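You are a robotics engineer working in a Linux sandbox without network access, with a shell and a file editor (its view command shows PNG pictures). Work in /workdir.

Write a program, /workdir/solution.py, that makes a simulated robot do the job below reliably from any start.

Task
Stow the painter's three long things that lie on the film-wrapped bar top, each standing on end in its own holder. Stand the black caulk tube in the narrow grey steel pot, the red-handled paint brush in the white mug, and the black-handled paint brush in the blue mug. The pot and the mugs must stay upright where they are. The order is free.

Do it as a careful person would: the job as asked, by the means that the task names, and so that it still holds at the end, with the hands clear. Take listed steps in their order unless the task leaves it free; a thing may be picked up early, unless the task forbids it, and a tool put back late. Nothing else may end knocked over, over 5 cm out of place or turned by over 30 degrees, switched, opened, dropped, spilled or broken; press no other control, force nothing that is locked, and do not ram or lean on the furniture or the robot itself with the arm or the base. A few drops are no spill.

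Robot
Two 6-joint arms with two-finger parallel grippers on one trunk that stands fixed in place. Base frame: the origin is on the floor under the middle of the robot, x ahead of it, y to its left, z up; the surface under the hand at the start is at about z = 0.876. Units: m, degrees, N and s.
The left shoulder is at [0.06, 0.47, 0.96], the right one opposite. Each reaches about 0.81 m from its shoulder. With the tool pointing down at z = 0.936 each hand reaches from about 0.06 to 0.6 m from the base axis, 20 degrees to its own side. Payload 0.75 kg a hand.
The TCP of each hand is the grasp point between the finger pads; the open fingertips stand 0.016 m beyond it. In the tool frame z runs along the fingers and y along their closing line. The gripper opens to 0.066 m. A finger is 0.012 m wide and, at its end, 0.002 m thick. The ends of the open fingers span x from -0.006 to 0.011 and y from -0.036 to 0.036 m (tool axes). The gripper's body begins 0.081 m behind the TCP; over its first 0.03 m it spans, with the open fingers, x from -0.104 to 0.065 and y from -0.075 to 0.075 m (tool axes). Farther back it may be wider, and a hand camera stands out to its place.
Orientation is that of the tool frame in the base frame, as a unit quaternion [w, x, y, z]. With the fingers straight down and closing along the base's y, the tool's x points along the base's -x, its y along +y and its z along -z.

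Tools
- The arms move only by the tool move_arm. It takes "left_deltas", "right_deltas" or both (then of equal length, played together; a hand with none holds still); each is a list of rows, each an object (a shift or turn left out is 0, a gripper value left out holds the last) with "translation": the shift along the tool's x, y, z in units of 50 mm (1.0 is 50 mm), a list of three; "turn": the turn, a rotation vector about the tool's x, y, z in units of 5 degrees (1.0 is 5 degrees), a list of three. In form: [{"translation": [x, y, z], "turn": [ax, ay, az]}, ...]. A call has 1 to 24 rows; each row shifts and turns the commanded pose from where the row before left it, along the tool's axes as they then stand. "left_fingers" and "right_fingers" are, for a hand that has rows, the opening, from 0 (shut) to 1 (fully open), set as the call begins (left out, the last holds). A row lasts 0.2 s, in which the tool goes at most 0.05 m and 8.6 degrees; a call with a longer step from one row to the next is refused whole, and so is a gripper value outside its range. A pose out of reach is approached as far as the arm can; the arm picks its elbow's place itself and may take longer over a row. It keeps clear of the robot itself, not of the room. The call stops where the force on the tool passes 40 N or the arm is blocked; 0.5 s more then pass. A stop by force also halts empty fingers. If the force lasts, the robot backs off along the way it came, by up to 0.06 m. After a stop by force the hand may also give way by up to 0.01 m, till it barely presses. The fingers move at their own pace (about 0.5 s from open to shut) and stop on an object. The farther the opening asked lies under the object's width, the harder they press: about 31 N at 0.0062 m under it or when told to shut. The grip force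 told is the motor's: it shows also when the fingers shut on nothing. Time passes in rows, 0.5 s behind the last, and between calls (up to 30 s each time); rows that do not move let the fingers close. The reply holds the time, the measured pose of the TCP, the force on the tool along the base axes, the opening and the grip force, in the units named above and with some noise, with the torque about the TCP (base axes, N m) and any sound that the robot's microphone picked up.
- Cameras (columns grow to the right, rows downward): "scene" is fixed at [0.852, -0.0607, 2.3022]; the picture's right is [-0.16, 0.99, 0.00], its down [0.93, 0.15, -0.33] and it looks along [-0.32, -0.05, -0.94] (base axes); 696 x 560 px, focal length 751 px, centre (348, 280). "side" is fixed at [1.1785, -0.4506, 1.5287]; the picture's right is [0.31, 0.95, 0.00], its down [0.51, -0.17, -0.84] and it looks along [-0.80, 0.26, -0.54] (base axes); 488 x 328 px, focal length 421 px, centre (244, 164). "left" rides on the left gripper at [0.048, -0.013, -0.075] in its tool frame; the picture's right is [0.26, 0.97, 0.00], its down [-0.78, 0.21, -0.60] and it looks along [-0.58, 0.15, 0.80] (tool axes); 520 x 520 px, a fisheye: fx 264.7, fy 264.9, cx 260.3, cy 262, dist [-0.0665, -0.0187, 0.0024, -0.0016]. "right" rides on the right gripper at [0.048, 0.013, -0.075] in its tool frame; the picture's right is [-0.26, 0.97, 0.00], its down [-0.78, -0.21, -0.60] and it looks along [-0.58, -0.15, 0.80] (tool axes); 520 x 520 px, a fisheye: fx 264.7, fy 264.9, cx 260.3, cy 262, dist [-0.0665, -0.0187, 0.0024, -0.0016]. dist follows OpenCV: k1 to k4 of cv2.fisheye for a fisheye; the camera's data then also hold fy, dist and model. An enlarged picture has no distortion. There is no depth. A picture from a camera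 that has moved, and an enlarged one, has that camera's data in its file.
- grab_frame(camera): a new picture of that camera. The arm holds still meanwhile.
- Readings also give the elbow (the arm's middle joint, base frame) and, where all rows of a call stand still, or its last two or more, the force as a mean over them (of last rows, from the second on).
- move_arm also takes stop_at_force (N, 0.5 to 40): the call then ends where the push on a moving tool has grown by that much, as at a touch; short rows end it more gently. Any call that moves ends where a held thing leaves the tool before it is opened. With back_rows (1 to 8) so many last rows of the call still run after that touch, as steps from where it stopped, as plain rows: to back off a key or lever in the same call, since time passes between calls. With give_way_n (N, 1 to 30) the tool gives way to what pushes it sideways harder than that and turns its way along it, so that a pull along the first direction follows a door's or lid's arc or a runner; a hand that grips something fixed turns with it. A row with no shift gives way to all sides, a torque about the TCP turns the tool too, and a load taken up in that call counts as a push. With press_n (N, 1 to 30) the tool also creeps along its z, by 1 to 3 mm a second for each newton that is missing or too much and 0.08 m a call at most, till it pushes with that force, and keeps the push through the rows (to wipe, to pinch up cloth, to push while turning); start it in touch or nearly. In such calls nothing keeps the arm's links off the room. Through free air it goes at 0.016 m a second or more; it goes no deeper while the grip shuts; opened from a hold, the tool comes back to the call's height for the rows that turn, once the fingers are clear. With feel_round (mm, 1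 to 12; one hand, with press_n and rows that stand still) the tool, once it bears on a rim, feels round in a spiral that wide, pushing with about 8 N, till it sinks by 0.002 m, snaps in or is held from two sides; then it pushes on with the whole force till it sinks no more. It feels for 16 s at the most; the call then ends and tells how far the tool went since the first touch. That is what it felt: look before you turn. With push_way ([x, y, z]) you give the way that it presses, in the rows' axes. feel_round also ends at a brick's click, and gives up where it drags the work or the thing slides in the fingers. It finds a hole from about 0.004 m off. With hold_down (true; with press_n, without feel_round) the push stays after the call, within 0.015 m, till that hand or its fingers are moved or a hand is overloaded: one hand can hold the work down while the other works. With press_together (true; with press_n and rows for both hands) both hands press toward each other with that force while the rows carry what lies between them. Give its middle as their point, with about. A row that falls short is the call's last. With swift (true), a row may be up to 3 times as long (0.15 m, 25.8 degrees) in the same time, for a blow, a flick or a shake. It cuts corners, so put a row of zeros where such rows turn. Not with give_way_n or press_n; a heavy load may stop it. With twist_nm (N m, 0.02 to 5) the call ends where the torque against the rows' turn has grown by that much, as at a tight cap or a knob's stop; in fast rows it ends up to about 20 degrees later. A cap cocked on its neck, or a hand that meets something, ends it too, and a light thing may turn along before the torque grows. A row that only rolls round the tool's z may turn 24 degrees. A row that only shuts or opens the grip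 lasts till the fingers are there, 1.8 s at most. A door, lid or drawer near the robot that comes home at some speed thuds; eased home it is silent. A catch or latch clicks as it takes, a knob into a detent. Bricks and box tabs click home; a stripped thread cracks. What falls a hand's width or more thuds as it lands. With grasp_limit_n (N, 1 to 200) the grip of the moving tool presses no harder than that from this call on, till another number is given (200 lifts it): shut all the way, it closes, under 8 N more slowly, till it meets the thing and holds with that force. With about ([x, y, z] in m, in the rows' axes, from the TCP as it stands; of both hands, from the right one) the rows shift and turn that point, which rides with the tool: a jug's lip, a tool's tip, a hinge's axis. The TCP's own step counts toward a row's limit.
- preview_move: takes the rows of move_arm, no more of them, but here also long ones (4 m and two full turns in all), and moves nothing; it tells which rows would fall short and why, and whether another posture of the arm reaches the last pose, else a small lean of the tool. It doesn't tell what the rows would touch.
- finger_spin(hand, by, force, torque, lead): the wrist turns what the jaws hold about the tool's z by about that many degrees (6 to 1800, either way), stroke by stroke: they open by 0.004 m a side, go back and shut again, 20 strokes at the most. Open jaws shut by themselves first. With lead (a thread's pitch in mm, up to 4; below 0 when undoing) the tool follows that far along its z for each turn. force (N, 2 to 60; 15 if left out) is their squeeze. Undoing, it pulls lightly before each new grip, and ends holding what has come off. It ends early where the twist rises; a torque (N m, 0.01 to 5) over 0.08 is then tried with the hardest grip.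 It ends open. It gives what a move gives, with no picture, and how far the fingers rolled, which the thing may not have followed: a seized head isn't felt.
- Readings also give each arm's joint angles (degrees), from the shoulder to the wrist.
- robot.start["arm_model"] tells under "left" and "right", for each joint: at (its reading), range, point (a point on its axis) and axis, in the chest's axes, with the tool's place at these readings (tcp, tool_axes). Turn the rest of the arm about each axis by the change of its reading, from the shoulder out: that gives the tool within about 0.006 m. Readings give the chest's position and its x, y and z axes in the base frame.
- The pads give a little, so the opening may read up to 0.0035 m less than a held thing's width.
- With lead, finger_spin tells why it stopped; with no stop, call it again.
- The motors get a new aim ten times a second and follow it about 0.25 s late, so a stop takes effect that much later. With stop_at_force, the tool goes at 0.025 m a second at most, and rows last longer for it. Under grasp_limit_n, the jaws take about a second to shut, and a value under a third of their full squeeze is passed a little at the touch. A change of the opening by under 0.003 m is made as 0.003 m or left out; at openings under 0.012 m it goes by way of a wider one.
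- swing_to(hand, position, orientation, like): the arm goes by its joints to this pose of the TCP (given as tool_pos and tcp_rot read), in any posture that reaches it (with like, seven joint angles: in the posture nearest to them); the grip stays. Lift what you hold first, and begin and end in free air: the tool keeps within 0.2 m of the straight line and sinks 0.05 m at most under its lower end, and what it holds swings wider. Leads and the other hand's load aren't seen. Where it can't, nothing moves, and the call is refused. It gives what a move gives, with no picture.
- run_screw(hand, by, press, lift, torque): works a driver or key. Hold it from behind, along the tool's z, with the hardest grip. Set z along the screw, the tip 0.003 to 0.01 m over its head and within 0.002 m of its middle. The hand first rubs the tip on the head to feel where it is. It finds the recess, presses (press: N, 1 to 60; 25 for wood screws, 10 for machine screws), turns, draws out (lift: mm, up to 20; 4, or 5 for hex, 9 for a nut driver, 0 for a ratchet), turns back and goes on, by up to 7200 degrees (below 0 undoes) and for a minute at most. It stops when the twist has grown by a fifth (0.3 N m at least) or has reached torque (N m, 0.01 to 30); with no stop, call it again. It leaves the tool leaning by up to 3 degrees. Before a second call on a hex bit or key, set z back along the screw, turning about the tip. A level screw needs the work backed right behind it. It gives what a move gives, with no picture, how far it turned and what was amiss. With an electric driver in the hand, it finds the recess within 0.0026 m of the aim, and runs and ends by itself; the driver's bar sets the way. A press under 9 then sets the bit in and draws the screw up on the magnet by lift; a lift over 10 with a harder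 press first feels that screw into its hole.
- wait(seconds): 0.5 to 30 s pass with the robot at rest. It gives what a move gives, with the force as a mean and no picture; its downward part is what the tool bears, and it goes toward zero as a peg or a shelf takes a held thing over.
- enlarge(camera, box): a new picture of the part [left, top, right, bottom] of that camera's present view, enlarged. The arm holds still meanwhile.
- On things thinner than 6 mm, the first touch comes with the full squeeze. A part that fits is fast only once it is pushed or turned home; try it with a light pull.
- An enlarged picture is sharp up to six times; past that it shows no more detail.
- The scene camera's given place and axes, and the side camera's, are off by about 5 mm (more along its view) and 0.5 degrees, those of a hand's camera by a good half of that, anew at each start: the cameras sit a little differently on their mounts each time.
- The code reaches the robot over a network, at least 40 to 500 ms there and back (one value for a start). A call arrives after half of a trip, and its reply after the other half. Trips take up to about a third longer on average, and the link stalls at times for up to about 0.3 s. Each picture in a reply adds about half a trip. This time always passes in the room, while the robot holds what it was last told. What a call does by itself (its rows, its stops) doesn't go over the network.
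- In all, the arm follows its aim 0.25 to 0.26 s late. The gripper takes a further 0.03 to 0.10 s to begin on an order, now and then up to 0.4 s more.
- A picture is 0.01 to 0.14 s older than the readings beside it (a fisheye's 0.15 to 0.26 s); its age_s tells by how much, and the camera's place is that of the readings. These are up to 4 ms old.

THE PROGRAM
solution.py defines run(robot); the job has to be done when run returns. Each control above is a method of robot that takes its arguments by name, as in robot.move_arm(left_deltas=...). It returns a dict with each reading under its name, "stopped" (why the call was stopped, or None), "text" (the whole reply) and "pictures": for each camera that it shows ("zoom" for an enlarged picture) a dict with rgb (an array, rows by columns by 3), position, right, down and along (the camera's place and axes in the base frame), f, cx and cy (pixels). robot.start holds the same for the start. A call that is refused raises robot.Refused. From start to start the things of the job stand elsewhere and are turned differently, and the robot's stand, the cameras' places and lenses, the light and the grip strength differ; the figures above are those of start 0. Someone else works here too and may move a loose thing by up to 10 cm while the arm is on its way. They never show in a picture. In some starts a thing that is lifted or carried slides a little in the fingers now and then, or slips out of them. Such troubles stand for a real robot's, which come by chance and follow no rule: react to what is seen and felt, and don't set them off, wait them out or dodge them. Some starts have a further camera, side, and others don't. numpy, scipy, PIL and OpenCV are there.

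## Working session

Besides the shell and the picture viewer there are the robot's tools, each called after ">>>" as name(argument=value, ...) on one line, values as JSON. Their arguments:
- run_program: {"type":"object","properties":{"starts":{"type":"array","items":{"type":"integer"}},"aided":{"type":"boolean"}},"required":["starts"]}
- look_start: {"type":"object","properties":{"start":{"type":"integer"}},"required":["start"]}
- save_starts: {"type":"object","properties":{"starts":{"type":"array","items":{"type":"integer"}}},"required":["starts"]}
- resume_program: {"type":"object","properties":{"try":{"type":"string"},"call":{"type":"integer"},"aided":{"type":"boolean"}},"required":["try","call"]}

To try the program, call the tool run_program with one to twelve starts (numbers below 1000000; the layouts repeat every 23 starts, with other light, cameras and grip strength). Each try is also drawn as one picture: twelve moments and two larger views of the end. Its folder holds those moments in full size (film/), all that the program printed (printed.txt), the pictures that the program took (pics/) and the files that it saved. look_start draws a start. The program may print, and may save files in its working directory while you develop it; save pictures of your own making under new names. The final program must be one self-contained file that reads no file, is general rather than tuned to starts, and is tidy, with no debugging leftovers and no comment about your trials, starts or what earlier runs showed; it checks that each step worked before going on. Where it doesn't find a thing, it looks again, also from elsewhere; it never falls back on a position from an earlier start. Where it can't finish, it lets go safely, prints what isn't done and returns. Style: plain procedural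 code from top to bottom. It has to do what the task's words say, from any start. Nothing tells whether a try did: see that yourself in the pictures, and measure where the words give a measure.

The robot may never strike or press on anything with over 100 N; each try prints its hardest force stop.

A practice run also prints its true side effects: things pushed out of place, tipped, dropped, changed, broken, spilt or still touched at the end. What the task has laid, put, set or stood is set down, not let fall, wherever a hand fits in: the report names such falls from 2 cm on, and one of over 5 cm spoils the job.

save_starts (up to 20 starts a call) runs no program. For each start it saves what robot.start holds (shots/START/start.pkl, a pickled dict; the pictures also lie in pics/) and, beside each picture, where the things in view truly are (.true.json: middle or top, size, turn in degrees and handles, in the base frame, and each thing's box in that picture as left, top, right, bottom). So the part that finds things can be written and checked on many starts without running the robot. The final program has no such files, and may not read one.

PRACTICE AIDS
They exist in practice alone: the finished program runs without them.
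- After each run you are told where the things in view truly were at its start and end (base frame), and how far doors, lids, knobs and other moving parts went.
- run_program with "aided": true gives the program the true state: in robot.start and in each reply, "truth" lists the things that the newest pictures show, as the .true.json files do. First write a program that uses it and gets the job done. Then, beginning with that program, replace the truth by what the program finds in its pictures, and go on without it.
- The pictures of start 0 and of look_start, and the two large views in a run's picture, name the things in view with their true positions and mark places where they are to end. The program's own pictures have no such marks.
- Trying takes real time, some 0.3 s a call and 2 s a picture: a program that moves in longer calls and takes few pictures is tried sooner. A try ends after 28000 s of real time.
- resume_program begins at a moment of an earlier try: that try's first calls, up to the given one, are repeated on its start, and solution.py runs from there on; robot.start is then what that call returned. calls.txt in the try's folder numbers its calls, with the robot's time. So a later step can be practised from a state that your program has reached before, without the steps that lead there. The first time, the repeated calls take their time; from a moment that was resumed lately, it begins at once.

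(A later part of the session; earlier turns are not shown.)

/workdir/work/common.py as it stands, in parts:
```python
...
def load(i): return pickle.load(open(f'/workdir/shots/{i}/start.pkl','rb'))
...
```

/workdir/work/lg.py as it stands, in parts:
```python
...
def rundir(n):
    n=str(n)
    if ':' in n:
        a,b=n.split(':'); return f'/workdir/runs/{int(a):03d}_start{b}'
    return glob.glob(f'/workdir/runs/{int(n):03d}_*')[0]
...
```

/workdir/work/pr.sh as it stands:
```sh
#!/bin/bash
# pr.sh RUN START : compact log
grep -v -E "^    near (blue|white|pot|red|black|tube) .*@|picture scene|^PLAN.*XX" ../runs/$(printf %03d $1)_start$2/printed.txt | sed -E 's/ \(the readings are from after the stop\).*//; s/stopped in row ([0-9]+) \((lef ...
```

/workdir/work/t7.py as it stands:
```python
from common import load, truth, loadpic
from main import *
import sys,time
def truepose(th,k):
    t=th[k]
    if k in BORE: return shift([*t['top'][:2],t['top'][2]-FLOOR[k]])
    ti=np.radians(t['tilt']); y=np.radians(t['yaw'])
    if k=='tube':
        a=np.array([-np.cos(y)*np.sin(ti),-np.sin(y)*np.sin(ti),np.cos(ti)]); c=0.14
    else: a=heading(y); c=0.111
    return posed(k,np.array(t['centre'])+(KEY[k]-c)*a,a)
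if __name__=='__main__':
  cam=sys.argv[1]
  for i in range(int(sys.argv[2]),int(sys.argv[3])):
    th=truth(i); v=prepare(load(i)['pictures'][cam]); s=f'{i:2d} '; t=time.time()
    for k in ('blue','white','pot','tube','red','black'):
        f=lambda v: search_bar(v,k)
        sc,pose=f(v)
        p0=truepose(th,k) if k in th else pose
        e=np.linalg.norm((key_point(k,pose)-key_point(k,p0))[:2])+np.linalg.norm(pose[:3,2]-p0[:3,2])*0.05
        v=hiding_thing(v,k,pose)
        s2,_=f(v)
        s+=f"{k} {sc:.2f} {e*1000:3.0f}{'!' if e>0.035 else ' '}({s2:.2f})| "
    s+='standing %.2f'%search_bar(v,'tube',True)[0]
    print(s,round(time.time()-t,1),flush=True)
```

```bash
cd /workdir/work; ./pr.sh 18 103 | cut -c1-170 | grep -v in_place | head -200
```

```text
    bar blue 0.84 [603.,102.,976.] ax[-0.026,0.,1.]
    bar white 0.82 [497.,345.,975.] ax[-0.007,-0.009,1.]
    bar pot 0.76 [547.,-292.,976.] ax[0.014,0.004,1.]
    bar tube 0.67 [496.,-176.,902.] ax[-0.018,-1.,0.003]
    bar red 0.88 [409.,190.,892.] ax[-0.997,-0.007,0.083]
    bar black 0.66 [407.,113.,891.] ax[-0.998,0.009,0.059]
    broom 0.76 [641.,273.,971.] ax[0.638,-0.136,-0.758]
PLAN tube cost 0.68 right tilt 15
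  #7 picture right
    near tube 0.65 [493.,-162.,903.] ax[-0.012,-0.998,-0.058]
  #10 picture right
    near tube 0.54 [492.,-162.,901.] ax[-0.004,-0.997,-0.082]
  #12 picture right
    near tube 0.55 [491.,-162.,901.] ax[-0.008,-0.997,-0.078]
    offset [-5.5,13.8,0.]
    CREEP short -1.0 Fz 6 z 901.1
    EASE z 901.1 Fz 6
  #17 t30 right rows 4 {'right_fingers': 0} pos [490.2,-162.7,900.] F [11.,7.,12.] w 0.0432  
  #23 picture right
    ring 0.69    foot 0.86    held tube True 0.47/0.43 tcp in thing [-3.,-0.9,117.5] tilt 10.8 side 0.2 foot [474.4,-285.1,1032.7] ax [0.032,-0.07,0.997]
    near pot 0.78 [549.,-277.,973.] ax[-0.031,-0.023,0.999]
    SIGHT 0.75 holder [547.,-278.,974.] ax[-0.026,-0.019,0.999] foot in holder [-71.1,-6.4,160.6] ax [0.059,-0.051,0.997]
    CREEP short -2.2 Fz 2 z 1119.4
  #34 picture right
    SIGHT 0.65 holder [545.,-280.,974.] ax[-0.026,-0.019,0.999] foot in holder [1.3,2.,127.8] ax [-0.,-0.003,1.]
    CREEP short 2.3 Fz 1 z 1105.8
  #40 picture right
    SIGHT 0.63 holder [545.,-279.,974.] ax[-0.026,-0.019,0.999] foot in holder [-0.4,-0.3,114.4] ax [0.001,-0.,1.]
    CREEP short 1.4 Fz 3 z 1077.9
  #49 picture right
    SIGHT 0.50 holder [543.,-279.,974.] ax[-0.026,-0.019,0.999] foot in holder [1.7,-1.7,86.4] ax [-0.001,0.001,1.]
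    CREEP short -2.3 Fz 1 z 1039.2
  #56 picture right
    SIGHT 0.42 holder [541.,-279.,974.] ax[-0.026,-0.019,0.999] foot in holder [-0.3,-0.9,47.8] ax [-0.,0.003,1.]
    CREEP short 13.3 Fz 17 z 993.7
    EASE z 994.0 Fz 3
  #71 t87 right rows 4 {'right_fingers': 1} pos [541.3,-282.3,989.] F [2.,2.,1.] w 0.0661  
  #73 picture right
    near pot 0.46 [536.,-274.,980.] ax[-0.047,0.002,0.999]
    STAND tube thing 0.64 foot [1.6,-0.9,-3.5] lean 2
    bar tube 0.17 [718.,84.,903.] ax[-0.003,-0.999,-0.043]
PLAN black cost 0.89 left tilt 15
  #79 picture left
    near black 0.55 [392.,133.,890.] ax[-0.979,-0.173,0.11]
  #82 picture left
    near black 0.48 [399.,139.,890.] ax[-0.98,-0.181,0.088]
  #85 picture left
    near black 0.37 [402.,139.,893.] ax[-0.992,-0.094,0.081]
    offset [-4.9,26.7,0.]
    CREEP short 6.9 Fz 24 z 903.0
    EASE z 903.4 Fz 9
  #94 t120 left rows 4 {'left_fingers': 0} pos [398.9,137.8,902.6] F [-6.,4.,6.] w 0.0371  
  #101 picture left
    held black True 0.68/0.68 tcp in thing [6.4,-1.9,155.5] tilt 14.4 side 0.1 foot [606.9,128.1,1020.9] ax [0.16,-0.04,0.986]
    near blue 0.38 [586.,93.,984.] ax[0.062,0.022,0.998]
    bar blue 0.44 [589.,-643.,974.] ax[0.014,0.007,1.]
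Setback: the blue mug is not where it was.
    bar blue 0.52 [603.,130.,974.] ax[0.014,-0.004,1.]
  #105 picture left
    held black True 0.67/0.67 tcp in thing [6.8,-2.,156.2] tilt 14.2 side 0.2 foot [613.,127.4,1022.4] ax [0.155,-0.026,0.988]
    near blue 0.31 [585.,84.,968.] ax[0.04,-0.048,0.998]
    bar blue 0.31 [585.,84.,970.] ax[0.049,-0.038,0.998]
Setback: the blue mug is not where it was.
    bar blue 0.45 [492.,372.,974.] ax[0.,0.015,1.]
  #109 picture left
    held black True 0.68/0.68 tcp in thing [6.8,-2.1,156.] tilt 14.1 side 0.2 foot [612.8,128.1,1020.8] ax [0.153,-0.023,0.988]
    bar blue 0.43 [492.,372.,974.] ax[-0.013,0.008,1.]
    near blue 0.32 [586.,85.,970.] ax[0.046,-0.037,0.998]
    bar blue 0.32 [586.,85.,972.] ax[0.039,-0.028,0.999]
Setback: the blue mug is not where it was.
    bar blue 0.43 [492.,372.,974.] ax[-0.013,0.008,1.]
  #113 picture left
    held black True 0.68/0.68 tcp in thing [7.,-2.2,155.8] tilt 14.1 side 0.2 foot [613.5,129.1,1020.3] ax [0.158,-0.018,0.987]
    bar blue 0.45 [492.,372.,974.] ax[0.,0.015,1.]
    near blue 0.32 [585.,84.,969.] ax[0.003,-0.032,0.999]
    bar blue 0.30 [582.,83.,974.] ax[0.024,-0.019,1.]
Setback: the blue mug is not where it was.
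    bar blue 0.43 [492.,372.,974.] ax[-0.,0.015,1.]
  #117 picture left
    held black True 0.70/0.70 tcp in thing [7.3,-1.7,156.] tilt 14.1 side 0.3 foot [611.4,128.4,1022.2] ax [0.155,-0.025,0.988]
    bar blue 0.43 [492.,372.,974.] ax[-0.013,0.008,1.]
    near blue 0.33 [586.,85.,969.] ax[0.042,-0.037,0.998]
    bar blue 0.32 [586.,86.,972.] ax[0.033,-0.023,0.999]
Setback: the blue mug is not where it was.
    bar blue 0.43 [492.,372.,974.] ax[-0.013,0.008,1.]
  #121 picture left
    held black True 0.68/0.68 tcp in thing [6.9,-1.8,156.] tilt 14.2 side 0.2 foot [612.7,127.8,1021.3] ax [0.157,-0.018,0.987]
    bar blue 0.43 [492.,372.,974.] ax[-0.013,0.008,1.]
    near blue 0.32 [586.,85.,971.] ax[0.052,-0.032,0.998]
    bar blue 0.33 [586.,85.,971.] ax[0.036,-0.03,0.999]
Setback: the blue mug is not where it was.
    CREEP short 27.9 Fz 23 z 903.9
    EASE z 904.0 Fz 0
  #132 t188 left rows 4 {'left_fingers': 1} pos [407.3,127.4,905.1] F [-3.,6.,5.] w 0.0655  
    bar tube 0.17 [719.,96.,903.] ax[-0.003,-0.999,-0.04]
    bar blue 0.84 [598.,129.,976.] ax[-0.027,0.001,1.]
    bar black 0.69 [414.,125.,891.] ax[-0.597,0.802,-0.025]
PLAN black cost 0.49 left tilt 15
  #140 picture left
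    near black 0.70 [404.,113.,895.] ax[-0.73,0.682,0.033]
  #143 picture left
    near black 0.69 [411.,120.,888.] ax[-0.734,0.679,0.01]
  #146 picture left
    near black 0.66 [416.,121.,891.] ax[-0.74,0.672,0.019]
    offset [-2.4,23.1,0.]
    CREEP short 11.7 Fz 21 z 906.0
    EASE z 906.0 Fz 5
  #156 t222 left rows 4 {'left_fingers': 0} pos [412.8,121.7,904.9] F [-9.,8.,2.] w 0.0383  
  #163 picture left
    held black True 0.67/0.67 tcp in thing [10.8,-2.,152.4] tilt 17.3 side -0.7 foot [619.4,118.5,1022.6] ax [0.112,-0.012,0.994]
    near blue 0.39 [584.,93.,985.] ax[0.017,-0.005,1.]
    SIGHT 0.51 holder [584.,92.,979.] ax[0.054,0.01,0.998] foot in holder [32.6,25.6,140.3] ax [0.058,-0.022,0.998]
  #168 t242 left rows 4 {} pos [622.9,86.9,1136.4] F [-22.,20.,-14.] w 0.0376 STOP r4 40 N
    CREEP short -12.6 Fz -14 z 1136.4
  #169 picture left
    SIGHT 0.35 holder [586.,96.,979.] ax[0.055,0.01,0.998] foot in holder [8.2,-5.6,102.2] ax [0.194,-0.062,0.979]
  #171 t243 left rows 4 {} pos [623.4,86.6,1127.1] F [-23.,20.,-15.] w 0.0376 STOP r4 40 N
    CREEP short -2.0 Fz -14 z 1172.5
Setback: the black-handled brush did not go into the blue mug.
  #178 picture left
    held black True 0.69/0.69 tcp in thing [11.,-2.,152.2] tilt 17.2 side -0.7 foot [612.6,122.5,1030.4] ax [0.151,-0.031,0.988]
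    near blue 0.30 [580.,84.,968.] ax[0.038,-0.059,0.998]
    bar blue 0.40 [567.,-613.,974.] ax[0.017,-0.008,1.]
Setback: the blue mug is not where it was.
    bar blue 0.67 [605.,127.,974.] ax[0.016,0.01,1.]
  #182 picture left
    held black True 0.68/0.68 tcp in thing [11.1,-2.1,152.5] tilt 17.2 side -0.6 foot [613.8,123.5,1021.1] ax [0.155,-0.031,0.987]
    near blue 0.30 [581.,85.,967.] ax[0.029,-0.062,0.998]
    bar blue 0.42 [578.,-634.,974.] ax[0.014,-0.009,1.]
Setback: the blue mug is not where it was.
    bar blue 0.63 [605.,127.,974.] ax[0.017,0.009,1.]
  #186 picture left
    held black True 0.66/0.66 tcp in thing [11.2,-2.1,152.1] tilt 17.5 side -0.6 foot [616.2,126.8,1021.3] ax [0.149,-0.031,0.988]
    near blue 0.30 [582.,85.,968.] ax[0.041,-0.046,0.998]
    bar blue 0.41 [577.,-642.,973.] ax[0.015,-0.009,1.]
Setback: the blue mug is not where it was.
    bar blue 0.63 [605.,126.,974.] ax[0.016,-0.001,1.]
  #190 picture left
    held black True 0.69/0.69 tcp in thing [10.9,-2.,152.2] tilt 17.4 side -0.6 foot [612.5,122.3,1021.4] ax [0.152,-0.042,0.988]
    near blue 0.29 [581.,84.,965.] ax[0.011,-0.079,0.997]
    bar blue 0.41 [579.,-627.,974.] ax[0.013,-0.011,1.]
Setback: the blue mug is not where it was.
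    bar blue 0.57 [605.,126.,974.] ax[0.014,-0.001,1.]
  #194 picture left
    held black True 0.69/0.69 tcp in thing [11.,-1.9,152.4] tilt 17.3 side -0.6 foot [613.3,123.4,1021.2] ax [0.158,-0.024,0.987]
    near blue 0.32 [582.,85.,968.] ax[0.036,-0.052,0.998]
    bar blue 0.41 [576.,-635.,974.] ax[0.016,0.006,1.]
Setback: the blue mug is not where it was.
    CREEP short 30.5 Fz 21 z 906.5
    EASE z 906.7 Fz 2
  #205 t296 left rows 4 {'left_fingers': 1} pos [411.7,87.1,907.9] F [3.,4.,6.] w 0.0650  
    bar tube 0.17 [722.,93.,903.] ax[-0.003,-0.999,-0.04]
    bar blue 0.84 [601.,125.,976.] ax[-0.027,0.001,1.]
    bar black 0.73 [407.,81.,891.] ax[-0.307,0.95,-0.052]
PLAN red cost 0.74 left tilt 15
  #213 picture left
    near red 0.79 [395.,207.,892.] ax[-0.982,-0.175,0.076]
  #216 picture left
    near red 0.49 [400.,218.,886.] ax[-0.983,-0.178,0.04]
  #218 picture left
    near red 0.33 [404.,218.,891.] ax[-0.98,-0.191,0.046]
    offset [-5.6,27.9,0.]
    CREEP short 7.8 Fz 20 z 902.0
    EASE z 901.8 Fz 5
  #228 t328 left rows 4 {'left_fingers': 0} pos [400.3,217.2,901.6] F [-3.,0.,4.] w 0.0373  
  #235 picture left
    held red True 0.82/0.82 tcp in thing [8.4,-1.9,154.6] tilt 17.2 side 0.3 foot [504.3,380.2,1019.4] ax [0.103,0.057,0.993]
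    near white 0.67 [498.,337.,967.] ax[0.009,-0.011,1.]
    SIGHT 0.46 holder [498.,337.,969.] ax[-0.,-0.008,1.] foot in holder [6.6,43.1,145.3] ax [0.103,0.065,0.993]
    CREEP short -2.3 Fz 7 z 1140.6
  #242 picture left
    SIGHT 0.24 holder [493.,342.,969.] ax[-0.,-0.008,1.] foot in holder [14.2,0.6,112.7] ax [0.13,0.084,0.988]
    CREEP short 2.4 Fz -9 z 1160.4
Setback: the red-handled brush did not go into the white mug.
  #249 picture left
    held red True 0.83/0.83 tcp in thing [7.9,-1.6,154.2] tilt 17.3 side 0.2 foot [502.4,375.7,1019.1] ax [0.138,0.08,0.987]
    near white 0.70 [497.,336.,969.] ax[0.059,0.024,0.998]
    SIGHT 0.53 holder [497.,336.,970.] ax[0.076,0.038,0.996] foot in holder [1.8,37.7,145.7] ax [0.062,0.042,0.997]
    CREEP short -3.2 Fz 6 z 1137.5
  #256 picture left
    SIGHT 0.35 holder [493.,342.,970.] ax[0.076,0.038,0.996] foot in holder [15.6,2.2,112.] ax [0.135,0.079,0.988]
    CREEP short 0.6 Fz 2 z 1091.5
  #261 picture left
    SIGHT 0.18 holder [491.,341.,970.] ax[0.076,0.038,0.996] foot in holder [15.6,7.7,65.8] ax [0.13,0.087,0.988]
    CREEP short 1.0 Fz -10 z 1160.2
Setback: the red-handled brush did not go into the white mug.
  #271 picture left
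    held red True 0.84/0.84 tcp in thing [8.4,-1.7,154.3] tilt 17.7 side 0.1 foot [502.6,378.3,1025.8] ax [0.123,0.084,0.989]
    near white 0.70 [497.,335.,972.] ax[0.044,0.037,0.998]
    SIGHT 0.43 holder [497.,336.,968.] ax[0.038,0.035,0.999] foot in holder [3.6,40.3,154.1] ax [0.085,0.049,0.995]
    CREEP short -0.8 Fz 7 z 1139.6
  #278 picture left
    SIGHT 0.39 holder [492.,341.,968.] ax[0.038,0.035,0.999] foot in holder [16.2,0.1,114.3] ax [0.138,0.08,0.987]
    CREEP short 2.2 Fz 2 z 1092.6
  #285 picture left
    SIGHT 0.23 holder [492.,342.,968.] ax[0.038,0.035,0.999] foot in holder [11.,5.2,67.2] ax [0.124,0.092,0.988]
    CREEP short 13.8 Fz 14 z 1031.9
    EASE z 1031.5 Fz 3
  #296 t408 left rows 4 {'left_fingers': 1} pos [518.6,362.1,1028.3] F [-7.,5.,0.] w 0.0661  
  #298 picture left
```

```bash
cd /workdir/work; ./pr.sh 18 101 | cut -c1-170 | head -75; cat t9.py; cat common.py
```

```text
    bar blue 0.77 [690.,106.,977.] ax[-0.016,0.009,1.]
    bar white 0.83 [474.,387.,976.] ax[0.01,-0.011,1.]
    bar pot 0.86 [596.,-406.,977.] ax[-0.003,-0.003,1.]
    bar tube 0.78 [583.,-174.,903.] ax[-0.001,-1.,-0.014]
    bar red 0.90 [497.,195.,891.] ax[-0.999,0.012,0.049]
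    bar black 0.73 [501.,57.,892.] ax[-0.073,0.997,-0.003]
    broom 0.77 [730.,276.,970.] ax[0.662,-0.166,-0.731]
PLAN tube cost 1.21 right tilt 25
  #6 picture right
    near tube 0.48 [598.,-163.,893.] ax[0.03,-0.994,-0.104]
  #8 picture right
    near tube 0.52 [594.,-164.,895.] ax[0.,-0.998,-0.07]
  #11 picture right
    near tube 0.34 [593.,-162.,885.] ax[-0.002,-1.,-0.013]
    offset [9.7,11.3,0.]
    CREEP short 7.8 Fz 14 z 893.7
    EASE z 893.7 Fz 6
  #18 t35 right rows 4 {'right_fingers': 0} pos [592.4,-161.9,893.7] F [23.,8.,12.] w 0.0425  
  #20 t38 right rows 5 {} pos [580.1,-153.2,924.5] F [-8.,-4.,-2.] w 0.0425 STOP r3 40 N
  #22 t41 right rows 20 {} pos [570.6,-161.,904.7] F [-26.,-12.,-6.] w 0.0425 STOP r3 40 N
  #23 t44 right rows 24 {} pos [567.,-172.8,900.5] F [-12.,-6.,-3.] w 0.0425 STOP r4 40 N
  #28 picture right
    ring 0.83    foot 0.72    held tube True 0.42/0.38 tcp in thing [-5.,0.7,116.1] tilt 13.8 side 0.4 foot [531.7,-383.5,1031.6] ax [0.116,-0.162,0.98]
Setback: the caulk tube moved in the fingers.
  #32 picture right
    ring 0.81    foot 0.74    held tube True 0.38/0.32 tcp in thing [-4.7,1.,116.5] tilt 13.7 side 0.4 foot [547.7,-408.8,1031.] ax [-0.004,-0.005,1.]
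    near pot 0.80 [612.,-400.,976.] ax[0.007,0.006,1.]
    SIGHT 0.77 holder [611.,-401.,975.] ax[0.007,0.013,1.] foot in holder [-63.8,-9.,155.] ax [-0.011,-0.017,1.]
    CREEP short -2.6 Fz 1 z 1119.3
  #42 picture right
    SIGHT 0.69 holder [611.,-400.,975.] ax[0.007,0.013,1.] foot in holder [1.3,-0.2,127.4] ax [0.002,-0.002,1.]
    in_place (0.09799999999999999, 0.2) True n 15 median 0.38 mm
    in_place (-0.001, 0.011) True n 15 median 0.77 mm
    CREEP short 1.6 Fz 1 z 1105.5
  #48 picture right
    SIGHT 0.67 holder [611.,-401.,975.] ax[0.007,0.014,1.] foot in holder [0.7,0.2,113.7] ax [-0.007,-0.001,1.]
    in_place (0.09799999999999999, 0.2) True n 15 median 0.53 mm
    in_place (-0.001, 0.011) True n 16 median 1.06 mm
    CREEP short 2.3 Fz 2 z 1079.1
  #56 picture right
    SIGHT 0.61 holder [609.,-400.,975.] ax[0.007,0.014,1.] foot in holder [1.5,-0.5,87.3] ax [0.005,0.001,1.]
    in_place (0.09799999999999999, 0.2) True n 16 median 0.41 mm
    CREEP short -3.7 Fz -0 z 1038.1
  #63 picture right
    SIGHT 0.58 holder [611.,-399.,975.] ax[0.007,0.014,1.] foot in holder [-1.9,1.5,46.3] ax [0.004,-0.004,1.]
    in_place (0.09799999999999999, 0.2) True n 14 median 0.24 mm
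    CREEP short 13.8 Fz 14 z 994.6
    EASE z 995.3 Fz 2
  #79 t108 right rows 4 {'right_fingers': 1} pos [613.1,-401.9,995.3] F [3.,1.,0.] w 0.0659  
  #82 picture right
    near pot 0.48 [609.,-397.,979.] ax[-0.013,0.014,1.]
    STAND tube thing 0.73 foot [2.2,-0.2,1.] lean 0
    bar tube 0.11 [733.,673.,903.] ax[0.398,0.915,-0.07]
PLAN black cost 3.49 left tilt 15
  #88 picture left
    near black 0.74 [506.,59.,901.] ax[-0.154,0.986,-0.066]
  #93 picture left
    near black 0.13 [496.,47.,910.] ax[-0.054,0.997,-0.048]
Setback: the black-handled brush is not where it was.
    bar tube 0.11 [733.,673.,903.] ax[0.398,0.915,-0.068]
    near black 0.17 [498.,46.,892.] ax[0.003,1.,0.015]
    bar black 0.79 [492.,20.,892.] ax[-0.073,0.997,0.01]
PLAN black cost 3.78 left tilt 25
  #98 picture left
    near black 0.76 [486.,11.,902.] ax[-0.156,0.986,-0.059]
  #100 picture left
    near black 0.75 [486.,12.,902.] ax[-0.158,0.986,-0.057]
  #104 picture left
    near black 0.65 [487.,15.,903.] ax[-0.157,0.986,-0.057]
    offset [4.8,6.1,0.]
    CREEP short 2.7 Fz 11 z 909.0
    EASE z 909.1 Fz 4
  #115 t165 left rows 4 {'left_fingers': 0} pos [487.2,20.4,909.2] F [2.,-2.,7.] w 0.0374  
  #122 picture left
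    held black True 0.58/0.58 tcp in thing [4.8,2.3,153.7] tilt 17.7 side 1.4 foot [662.6,123.4,1022.6] ax [-0.037,-0.02,0.999]
from common import load, truth
from main import *
from t7 import truepose
import sys,time
def fake(hand,q,now):
    T,_=forward(hand,q); x,y,z,w=Rotation.from_matrix(T[:3,:3]).as_quat()
    now[hand+'_tcp_rot']=[w,x,y,z]; now[hand+'_tool_pos']=T[:3,3]; now[hand+'_joint angles']=np.insert(np.degrees(q),2,0)
def parkpose(hand):
    s=SIDE[hand]; return frame(spin(EZ,s*np.radians(60))@np.diag([-1.,1,-1]),[0.14,-0.2*s,1.1])
def world(i):
    th=truth(i)
    for j in (i+23,i-23):
        if 0<=j<40: th={**truth(j),**th}
    P={k:truepose(th,k) for k in th}
    o=np.array(th['tube']['centre'])-[0.49,-0.241,0]; o[2]=0
    a=np.array([0.574,0.25,1.057])+o; ax=unit(np.array([1.21,0.115,0.31])-[0.574,0.25,1.057])
    P['broom']=posed('broom',a+KEY['broom']*ax,ax)
    if 'white' not in P: P['white']=shift(o+[0.49,0.307,TOP])
    return P,o
if __name__=='__main__':
  for i in range(int(sys.argv[1]),int(sys.argv[2])):
    P,o=world(i); job=SimpleNamespace(now={},poses=P,held=None)
    for h in SIDE: fake(h,inverse(h,parkpose(h)),job.now)
    wall=[(np.array([x,-0.53,0.8])+o,np.array([x,-0.53,2])+o,0.03) for x in (0.6,0.64,0.68)]
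    for k in HOME:
        if HOME[k] not in P: print(i,k,'no holder'); continue
        t=time.time()
        c,h,g=best_grip(job,k,P[k])
        if not np.isfinite(c): print(i,k,'INFEASIBLE'); continue
        c2,seat=best_seat(job,h,k,g)
        tilt=np.degrees(np.arcsin(-g[2,2])); az=np.degrees(np.arctan2(seat[1,0],seat[0,0])); lean=np.degrees(np.arcsin(-seat[2,0]))
        s=f'{i:2d} {k:5s} {h:5s} c {c:4.1f} (seat {c2:.1f}) tilt {tilt:3.0f} az {az:4.0f} lean {lean:3.0f}'
        try:
            r1=route(job,h,raised(h,P[k]@g,LOOK)); 
            fake(h,inverse(h,raised(h,P[k]@g,0.04)),job.now)
            seated=P[HOME[k]]@seat@g; hov=shift((LENGTH[HOME[k]]+HOVER)*EZ)@seated
            load_=load_balls(k,g)
            r2=route(job,h,hov,load_,[k]); q=inverse(h,r2)
            _,gap,room=hazard(job,h,q,obstacles(job,h,[k]),load_)
            B=np.vstack([HAND,load_])
            wg=min(clearance(carried(r2,B),B[:,3],wall).min(),clearance(carried(seated,HAND),HAND[:,3],wall),clearance(carried(r1,HAND),HAND[:,3],wall).min())
            s+=f' | gap {gap[0]*1000:.0f} {gap[40:-40].min()*1000:.0f} {gap[-1]*1000:.0f} wall {wg*1000:.0f} room {np.degrees(room.min()):.0f} x {r2[:,0,3].min():.2f} z {r2[:,2,3].max():.2f} q {np.degrees(q[0]).round().astype(int)} {np.degrees(q[-1]).round().astype(int)}'
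            P[k]=P[HOME[k]]@seat
            fake(h,inverse(h,seated@shift(-BACK_OFF*EZ)),job.now)
            r3=route(job,h,parkpose(h))
        except Setback as e: s+=' !! '+str(e)
        fake(h,inverse(h,parkpose(h)),job.now)
        print(s,round(time.time()-t,1),flush=True)
import pickle, json, glob, numpy as np, cv2, os
def load(i): return pickle.load(open(f'/workdir/shots/{i}/start.pkl','rb'))
def truth(i):
    th={}
    for f in glob.glob(f'/workdir/shots/{i}/pics/*.true.json'):
        for t in json.load(open(f))['things']: add(th,t)
    return th
def add(th,t):
    n=t['name']
    if 'top' in t:
        if 'pot' in n: th['pot']=t
        elif t['top'][2]>0.888: th['blue']=t
        else: th['white']=t
    elif n.startswith('latex'): th['tube']=t
    elif n.startswith('sash'): th['red']=t
    elif n.startswith('paint b'): th['black']=t
def loadpic(path):
    p=json.load(open(path[:-4]+'.json'))
    p={k:(np.array(v) if isinstance(v,list) else v) for k,v in p.items()}
    p['rgb']=cv2.imread(path)[...,::-1].copy(); return p
def ray(p,uv):
    uv=np.array(uv,float)
    x=(uv[...,0]-p['cx'])/p['f']; y=(uv[...,1]-p['cy'])/p.get('fy',p['f'])
    d=x[...,None]*p['right']+y[...,None]*p['down']+p['along']
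    return d/np.linalg.norm(d,axis=-1,keepdims=True)
def proj(p,X):
    d=np.array(X,float)-p['position']
    x,y,z=d@p['right'],d@p['down'],d@p['along']
    if 'dist' in p:
        r=np.hypot(x,y); t=np.arctan2(r,z); k=p['dist']
        s=t*(1+k[0]*t**2+k[1]*t**4+k[2]*t**6+k[3]*t**8)/np.maximum(r,1e-9)
        return np.stack([p['cx']+p['f']*x*s,p['cy']+p['fy']*y*s],-1)
    return np.stack([p['cx']+p['f']*x/z,p['cy']+p['f']*y/z],-1)
def tri(obs):
    A=np.zeros((3,3));b=np.zeros(3)
    for o,d in obs:
        M=np.eye(3)-np.outer(d,d);A+=M;b+=M@o
    X=np.linalg.solve(A,b)
    return X,[round(float(np.linalg.norm(np.cross(X-o,d))),4) for o,d in obs]
def onplane(p,uv,z):
    d=ray(p,uv); return p['position']+d*((z-p['position'][2])/d[...,2])[...,None]
```

```bash
cd /workdir/work; cat > q1.py <<'E'
from lg import *
L=[e for e in pickle.load(open(rundir(sys.argv[1])+'/log.pkl','rb')) if e[0]=='call']
a,b=int(sys.argv[2]),int(sys.argv[3])
for e in L:
    if a<=e[1]<=b and e[2]=='move_arm':
        h='left' if 'left_deltas' in e[3] else 'right'; r=e[4]
        rows=e[3][h+'_deltas']
        print(e[1],h,len(rows),np.round(np.sum([x.get('translation',[0,0,0]) for x in rows],0)*50,1),np.round(np.sum([x.get('turn',[0,0,0]) for x in rows],0)*5,1),np.round(np.array(r[h+'_tool_pos'])*1000,1),r[h+'_force'],r[h+'_ft_torque'],r[h+'_joint angles'],(r['stopped'] or '')[:100])
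E
python3 q1.py 18:103 158 176; echo; python3 q1.py 18:101 14 27; python3 lg.py 18:103 4 480 101 105 163 164 169 170 256 257 261 262 285 286
```

```text
158 left 3 [ -6.9  -2.6 -16.9] [-0.  -2.2 -0. ] [413.  106.7 955.6] [2.2, -2.3, -8.5] [-0.14, -0.01, 0.01] [46.3, 21.7, 0.0, 81.3, -1.4, 63.1, 4.4] 
160 left 24 [ 56.7 161.3 -63.1] [-37.1   2.8 127.6] [ 563.3  116.9 1164.7] [-18.1, 14.3, -10.9] [0.01, 0.23, 0.12] [41.9, 20.7, 0.0, 59.6, -29.5, 48.2, -115.8] 
161 left 6 [56.9 -5.1 26.7] [ 0.5 10.  25.9] [ 616.6  125.4 1199.4] [-21.9, 16.7, -12.1] [0.07, 0.4, 0.24] [39.0, 28.4, 0.0, 46.1, -34.7, 46.0, -141.8] 
162 left 4 [-18.3   2.2  19.3] [ 0.7 -1.4  1.7] [ 626.3  120.5 1175.3] [-18.5, 15.1, -9.1] [0.11, 0.44, 0.24] [38.8, 30.9, 0.0, 45.8, -35.4, 45.4, -142.1] 
166 left 6 [-1.5 29.9  0.4] [-2.8 -5.4  0.2] [ 622.5   94.3 1183.5] [0.1, 0.5, 3.5] [-0.19, -0.38, -0.14] [40.1, 41.1, 0.0, 23.2, -25.9, 58.8, -152.0] 
167 left 2 [-1.5  3.6 -1.9] [-0.1 -1.3  0.5] [ 620.3   90.3 1178. ] [-1.9, 2.2, -0.9] [-0.18, -0.42, -0.1] [40.4, 44.3, 0.0, 17.0, -24.5, 63.0, -154.3] 
168 left 4 [-14.4  -1.1   6.7] [ 0.   0.4 -0.2] [ 622.9   86.9 1136.4] [-22.1, 19.9, -13.7] [-0.15, -0.33, -0.12] [40.4, 40.0, 0.0, 32.4, -26.6, 55.4, -149.9] stopped in row 4 (left hand): the force on the tool passed its limit at 40 N (the readings are from 
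171 left 4 [  7.8  -2.5 -12.4] [-0.5  2.7 -1. ] [ 623.4   86.6 1127.1] [-23.4, 20.5, -14.8] [-0.19, -0.42, -0.15] [40.5, 38.5, 0.0, 37.1, -27.9, 52.2, -147.6] stopped in row 4 (left hand): the force on the tool passed its limit at 40 N (the readings are from 
172 left 4 [  7.5  -2.6 -12.8] [-0.6  2.5 -0.6] [ 622.6   88.3 1116.8] [27.5, -24.7, 9.5] [0.29, 0.31, 0.26] [40.4, 36.6, 0.0, 42.8, -29.7, 48.5, -145.1] 
173 left 4 [  8.   -1.2 -11.6] [-0.5  1.9 -0.6] [ 617.7   92.2 1129.6] [26.6, -22.7, 8.9] [0.18, 0.43, 0.23] [40.5, 33.7, 0.0, 46.7, -31.6, 45.8, -142.7] 
174 left 3 [10.3  1.5 -6. ] [-0.1 -0.1 -0.1] [ 615.5   91.8 1143. ] [-5.4, 6.4, -11.5] [-0.19, -0.37, -0.18] [40.7, 33.8, 0.0, 44.0, -30.7, 47.8, -144.3] 
175 left 3 [11.2  0.5 -4.1] [ 0.  -0.4 -0.1] [ 612.1   93.4 1172.5] [-19.2, 17.6, -13.7] [-0.14, -0.38, -0.14] [40.7, 34.3, 0.0, 37.9, -28.4, 51.6, -146.9] 

14 right 3 [4.1 1.2 6.9] [-0.1  0.1 -0.2] [ 591.  -163.8  895.1] [19.3, 7.0, 2.5] [-0.19, 0.37, 0.13] [22.7, 54.4, 0.0, 37.5, 23.2, 79.7, -69.7] 
15 right 3 [ 2.5 -1.6  7.7] [ 0.7 -0.4 -0.2] [ 594.  -162.3  893.4] [22.3, 7.4, 10.0] [-0.32, 0.13, -0.01] [22.7, 54.1, 0.0, 38.5, 23.6, 78.0, -70.6] 
16 right 3 [3.9 1.5 7. ] [-0.2  0.2  0.3] [ 594.2 -162.6  893.7] [22.2, 6.6, 13.5] [-0.3, 0.8, 0.31] [22.6, 53.2, 0.0, 40.2, 23.8, 76.6, -70.8] 
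17 right 2 [-1.3 -0.  -2.7] [-0. -0.  0.] [ 594.1 -162.6  893.7] [2.5, -0.8, 6.0] [0.14, 0.0, -0.04] [22.6, 53.2, 0.0, 40.3, 23.8, 76.6, -70.8] 
18 right 4 [0 0 0] [0 0 0] [ 592.4 -161.9  893.7] [23.3, 7.7, 11.5] [-0.36, 0.65, 0.29] [22.7, 52.9, 0.0, 40.8, 23.8, 76.3, -70.8] 
19 right 8 [-36.1   8.9 -49.4] [ 2.3 -1.6 -1.1] [ 579.9 -153.   915.3] [18.9, 6.8, -8.7] [0.1, -0.33, -0.08] [24.1, 50.7, 0.0, 40.9, 23.2, 78.7, -68.6] 
20 right 5 [-18.2  -2.6 -33.8] [ 3.  -2.  -1.2] [ 580.1 -153.2  924.5] [-8.5, -3.7, -1.5] [0.12, 0.03, -0.02] [24.1, 49.5, 0.0, 41.3, 23.0, 78.5, -68.5] stopped in row 3 (right hand): the force on the tool passed its limit at 40 N (the readings are from
22 right 20 [ 206.7   85.6 -134. ] [ 10.   77.5 -51.9] [ 570.6 -161.   904.7] [-26.1, -12.5, -6.3] [0.04, -0.39, -0.14] [25.4, 48.7, 0.0, 45.3, 18.1, 77.6, -66.4] stopped in row 3 (right hand): the force on the tool passed its limit at 40 N (the readings are from
23 right 24 [ 152.    29.1 -191.4] [ 16.3  53.8 -35.6] [ 567.  -172.8  900.5] [-11.8, -5.8, -3.3] [-0.28, 0.31, 0.14] [25.2, 47.9, 0.0, 46.9, 15.8, 78.5, -68.4] stopped in row 4 (right hand): the force on the tool passed its limit at 40 N (the readings are from
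24 right 24 [  45.1   -6.3 -218.1] [ 18.6  12.7 -14.9] [ 552.4 -275.8 1079.9] [25.3, 9.4, 3.6] [0.15, -0.19, 0.04] [22.1, 22.1, 0.0, 57.6, -1.6, 81.0, -79.1] 
25 right 24 [ 92.3  20.4 -11.1] [  1.7  45.3 -27.3] [ 553.9 -356.3 1128.3] [19.5, 11.2, 0.7] [0.25, -0.17, 0.31] [30.4, 16.7, 0.0, 69.3, -50.6, 80.7, -87.0] 
26 right 9 [24.3 28.2 24.2] [ -8.4  12.2 -10. ] [ 546.8 -402.6 1138.8] [14.6, 7.0, 0.6] [0.26, -0.08, 0.34] [29.0, 16.6, 0.0, 73.6, -63.0, 85.4, -92.1] 
27 right 2 [11.8  2.1 -2. ] [-0.1  2.  -0. ] [ 547.3 -406.8 1144.4] [3.2, 0.9, -8.6] [0.25, -0.11, 0.38] [28.9, 16.6, 0.0, 73.6, -64.7, 85.8, -92.7] 
```

View /workdir/work/a.png

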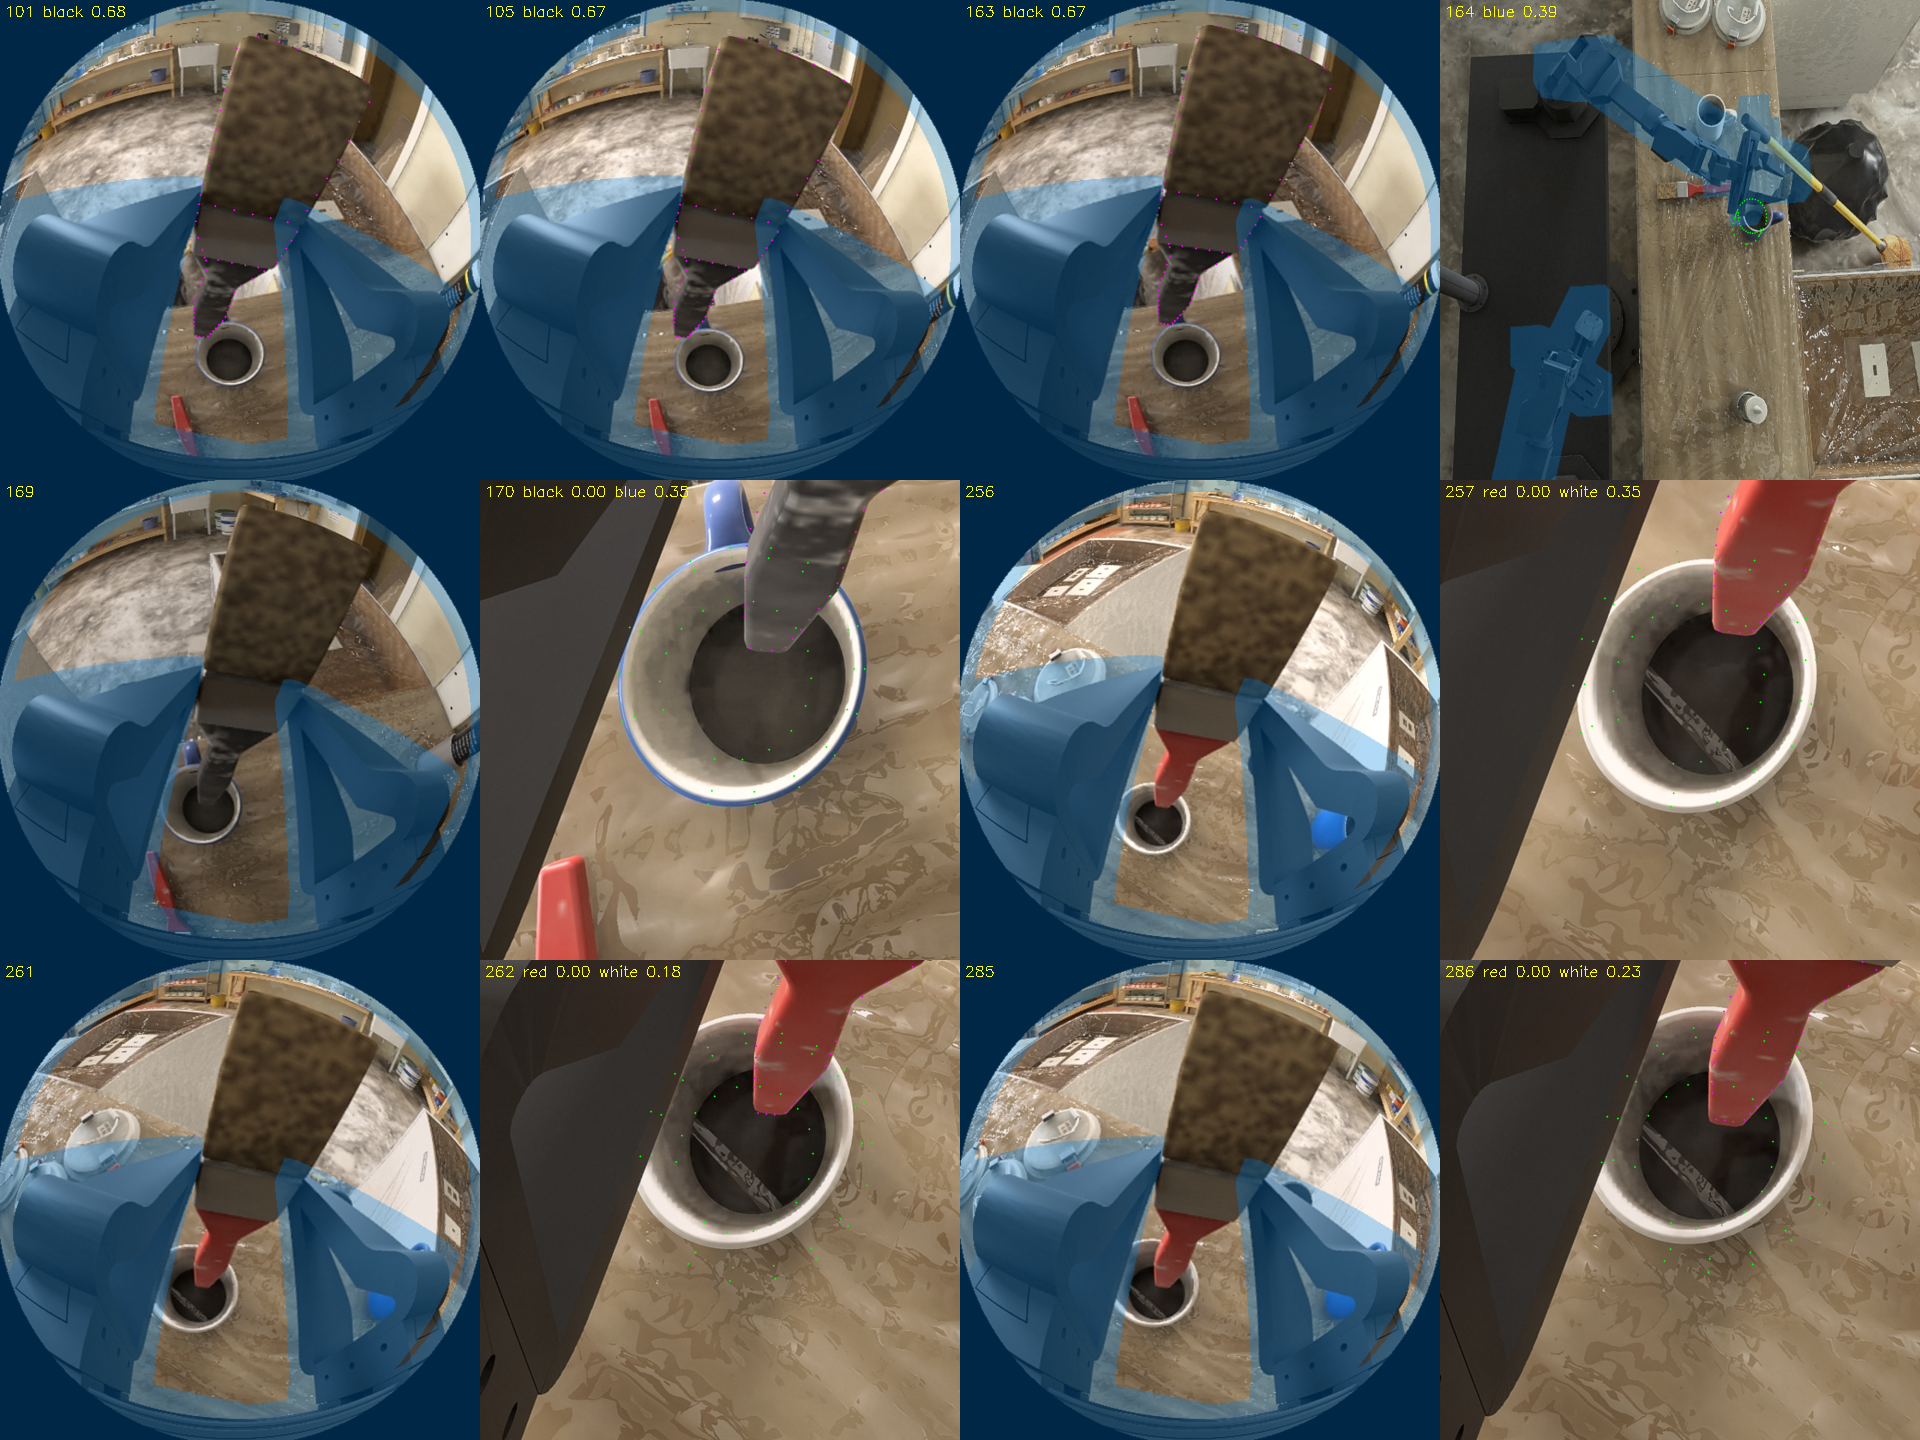

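```bash
cd /workdir/work; cat ov.py; cat h6.py; cat h8.py
```

```text
from main import *
def overlay(v,items,scale=3,box=None,edges=False,span=0.003):
    im=cv2.resize(v['rgb'],None,fx=scale,fy=scale,interpolation=cv2.INTER_CUBIC)
    if 'clear' in v:
        m=cv2.resize(v['clear'],None,fx=scale,fy=scale,interpolation=cv2.INTER_NEAREST)<0.5
        im[m]=(im[m]*0.7+np.array([0,40,70])).astype(np.uint8)
    allp=[]
    for kind,pose,*c in items:
        _,at,n,_=drawn(v,kind,pose,lambda X:project(v,X))
        for a in at: cv2.circle(im,tuple(np.rint((a+0.5)*scale-0.5).astype(int).clip(-9999,9999).tolist()),2,c[0] if c else (0,255,0),-1)
        allp.append(at)
    if box=='auto':
        p=np.vstack(allp); c=(p.min(0)+p.max(0))/2; h=max((p.max(0)-p.min(0)).max()/2*1.2,20)
        M=np.array([[1,0,-(c[0]-h)*scale],[0,1,-(c[1]-h)*scale]]); im=cv2.warpAffine(im,M,(int(2*h*scale),)*2)
    return im
def sheet(ims,cols,size,path,labels=None):
    ims=[cv2.resize(i,(size,size),interpolation=cv2.INTER_AREA) for i in ims]
    if labels:
        for i,l in zip(ims,labels): cv2.putText(i,str(l),(4,16),0,0.5,(255,255,0),1)
    while len(ims)%cols: ims.append(ims[0]*0)
    cv2.imwrite(path,np.vstack([np.hstack(ims[k:k+cols]) for k in range(0,len(ims),cols)])[...,::-1])
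from lg import *
import main,sys,time
ims=[];lab=[]
for r in sys.argv[1:]:
    E=read(r)
    for i,e in enumerate(E[:-1]):
        if e['cam'] not in SIDE: continue
        fs=[f for k in (0,1,2,3) if i+k<len(E) for f in E[i+k]['fits'] if k==0 or E[i+k]['cam'] not in SIDE]
        held=[f for f in e['fits'] if f[0]=='held']
        if not held or held[0][1]=='tube' or E[i+1]['cam']!='scene' or held[0][3][2,2]<0.9: continue
        kind=held[0][1]; H=HOME[kind]
        old=[f for f in E[i+1]['fits'] if f[1]==H]
        if not old: continue
        v=hiding_thing(view_of(e),kind,held[0][3])
        guess=old[0][3] if len(old)>1 else posed(H,key_point(H,old[-1][3]),EZ,EX)
        s,p=search_near(v,H,guess,0.05,0.012)
        print(r,e['n'],H,'old %.2f'%old[-1][2],np.round(old[-1][3][:3,2],2),'new %.2f'%s,np.round(key_point(H,p)*1000),np.round(p[:3,2],2))
        ims.append(overlay(v,[(H,p)],4,'auto')); lab.append(f"{r} {e['n']} {s:.2f}")
sheet(ims,4,400,'a.png',lab)
from lg import *
import main,time
ims=[];lab=[]
for r,n,kind in (('14:1',106,'black'),('14:1',211,'red'),('14:4',165,'black'),('14:4',224,'red'),('14:10',155,'black'),('14:10',266,'red'),('12',145,'black'),('12',269,'red')):
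    e={e['n']:e for e in read(r)}[n]; v=view_of(e); H=HOME[kind]
    old=[f for f in e['fits'] if f[1]==H][0][3]; oldt=[f for f in e['fits'] if f[1]==kind][0][3]
    s,p=search_near(v,H,posed(H,key_point(H,old),EZ,EX),0.03,0.012)
    t=time.time(); sc,th=find_standing(v,kind,p,unit((v['position']-p[:3,3])*[1,1,0])); seat=inv(p)@th
    print(r,n,'mug %.2f thing %.2f'%(s,sc),np.round(seat[:3,3]*1000),'lean %.0f'%np.degrees(np.arccos(seat[2,2])),[t['tilt']-90 for t in e['truth'] if t['name']==('sash brush' if kind=='red' else 'paint brush')],'%.1fs'%(time.time()-t))
    eye=place(inv(th),v['position']); face=np.sign(eye[0])*0.007*EX
    for z0,z1 in((0.11,0.13),(0.14,0.16),(0.175,0.215)):
        pts=np.array([face+z*EZ+a*EY for z in np.linspace(z0,z1,8) for a in (-0.004,0,0.004)])
        val=sample(v['features'],project(v,place(th,pts))[None])[0]; print('      ',np.round(np.percentile(val,10,0),2),np.round(np.percentile(val,90,0),2))
    ims.append(overlay(v,[(H,p),(kind,th,(255,0,255))],3,'auto')); lab.append(f"{r} {n} {sc:.2f}")
sheet(ims,4,480,'a.png',lab)
```

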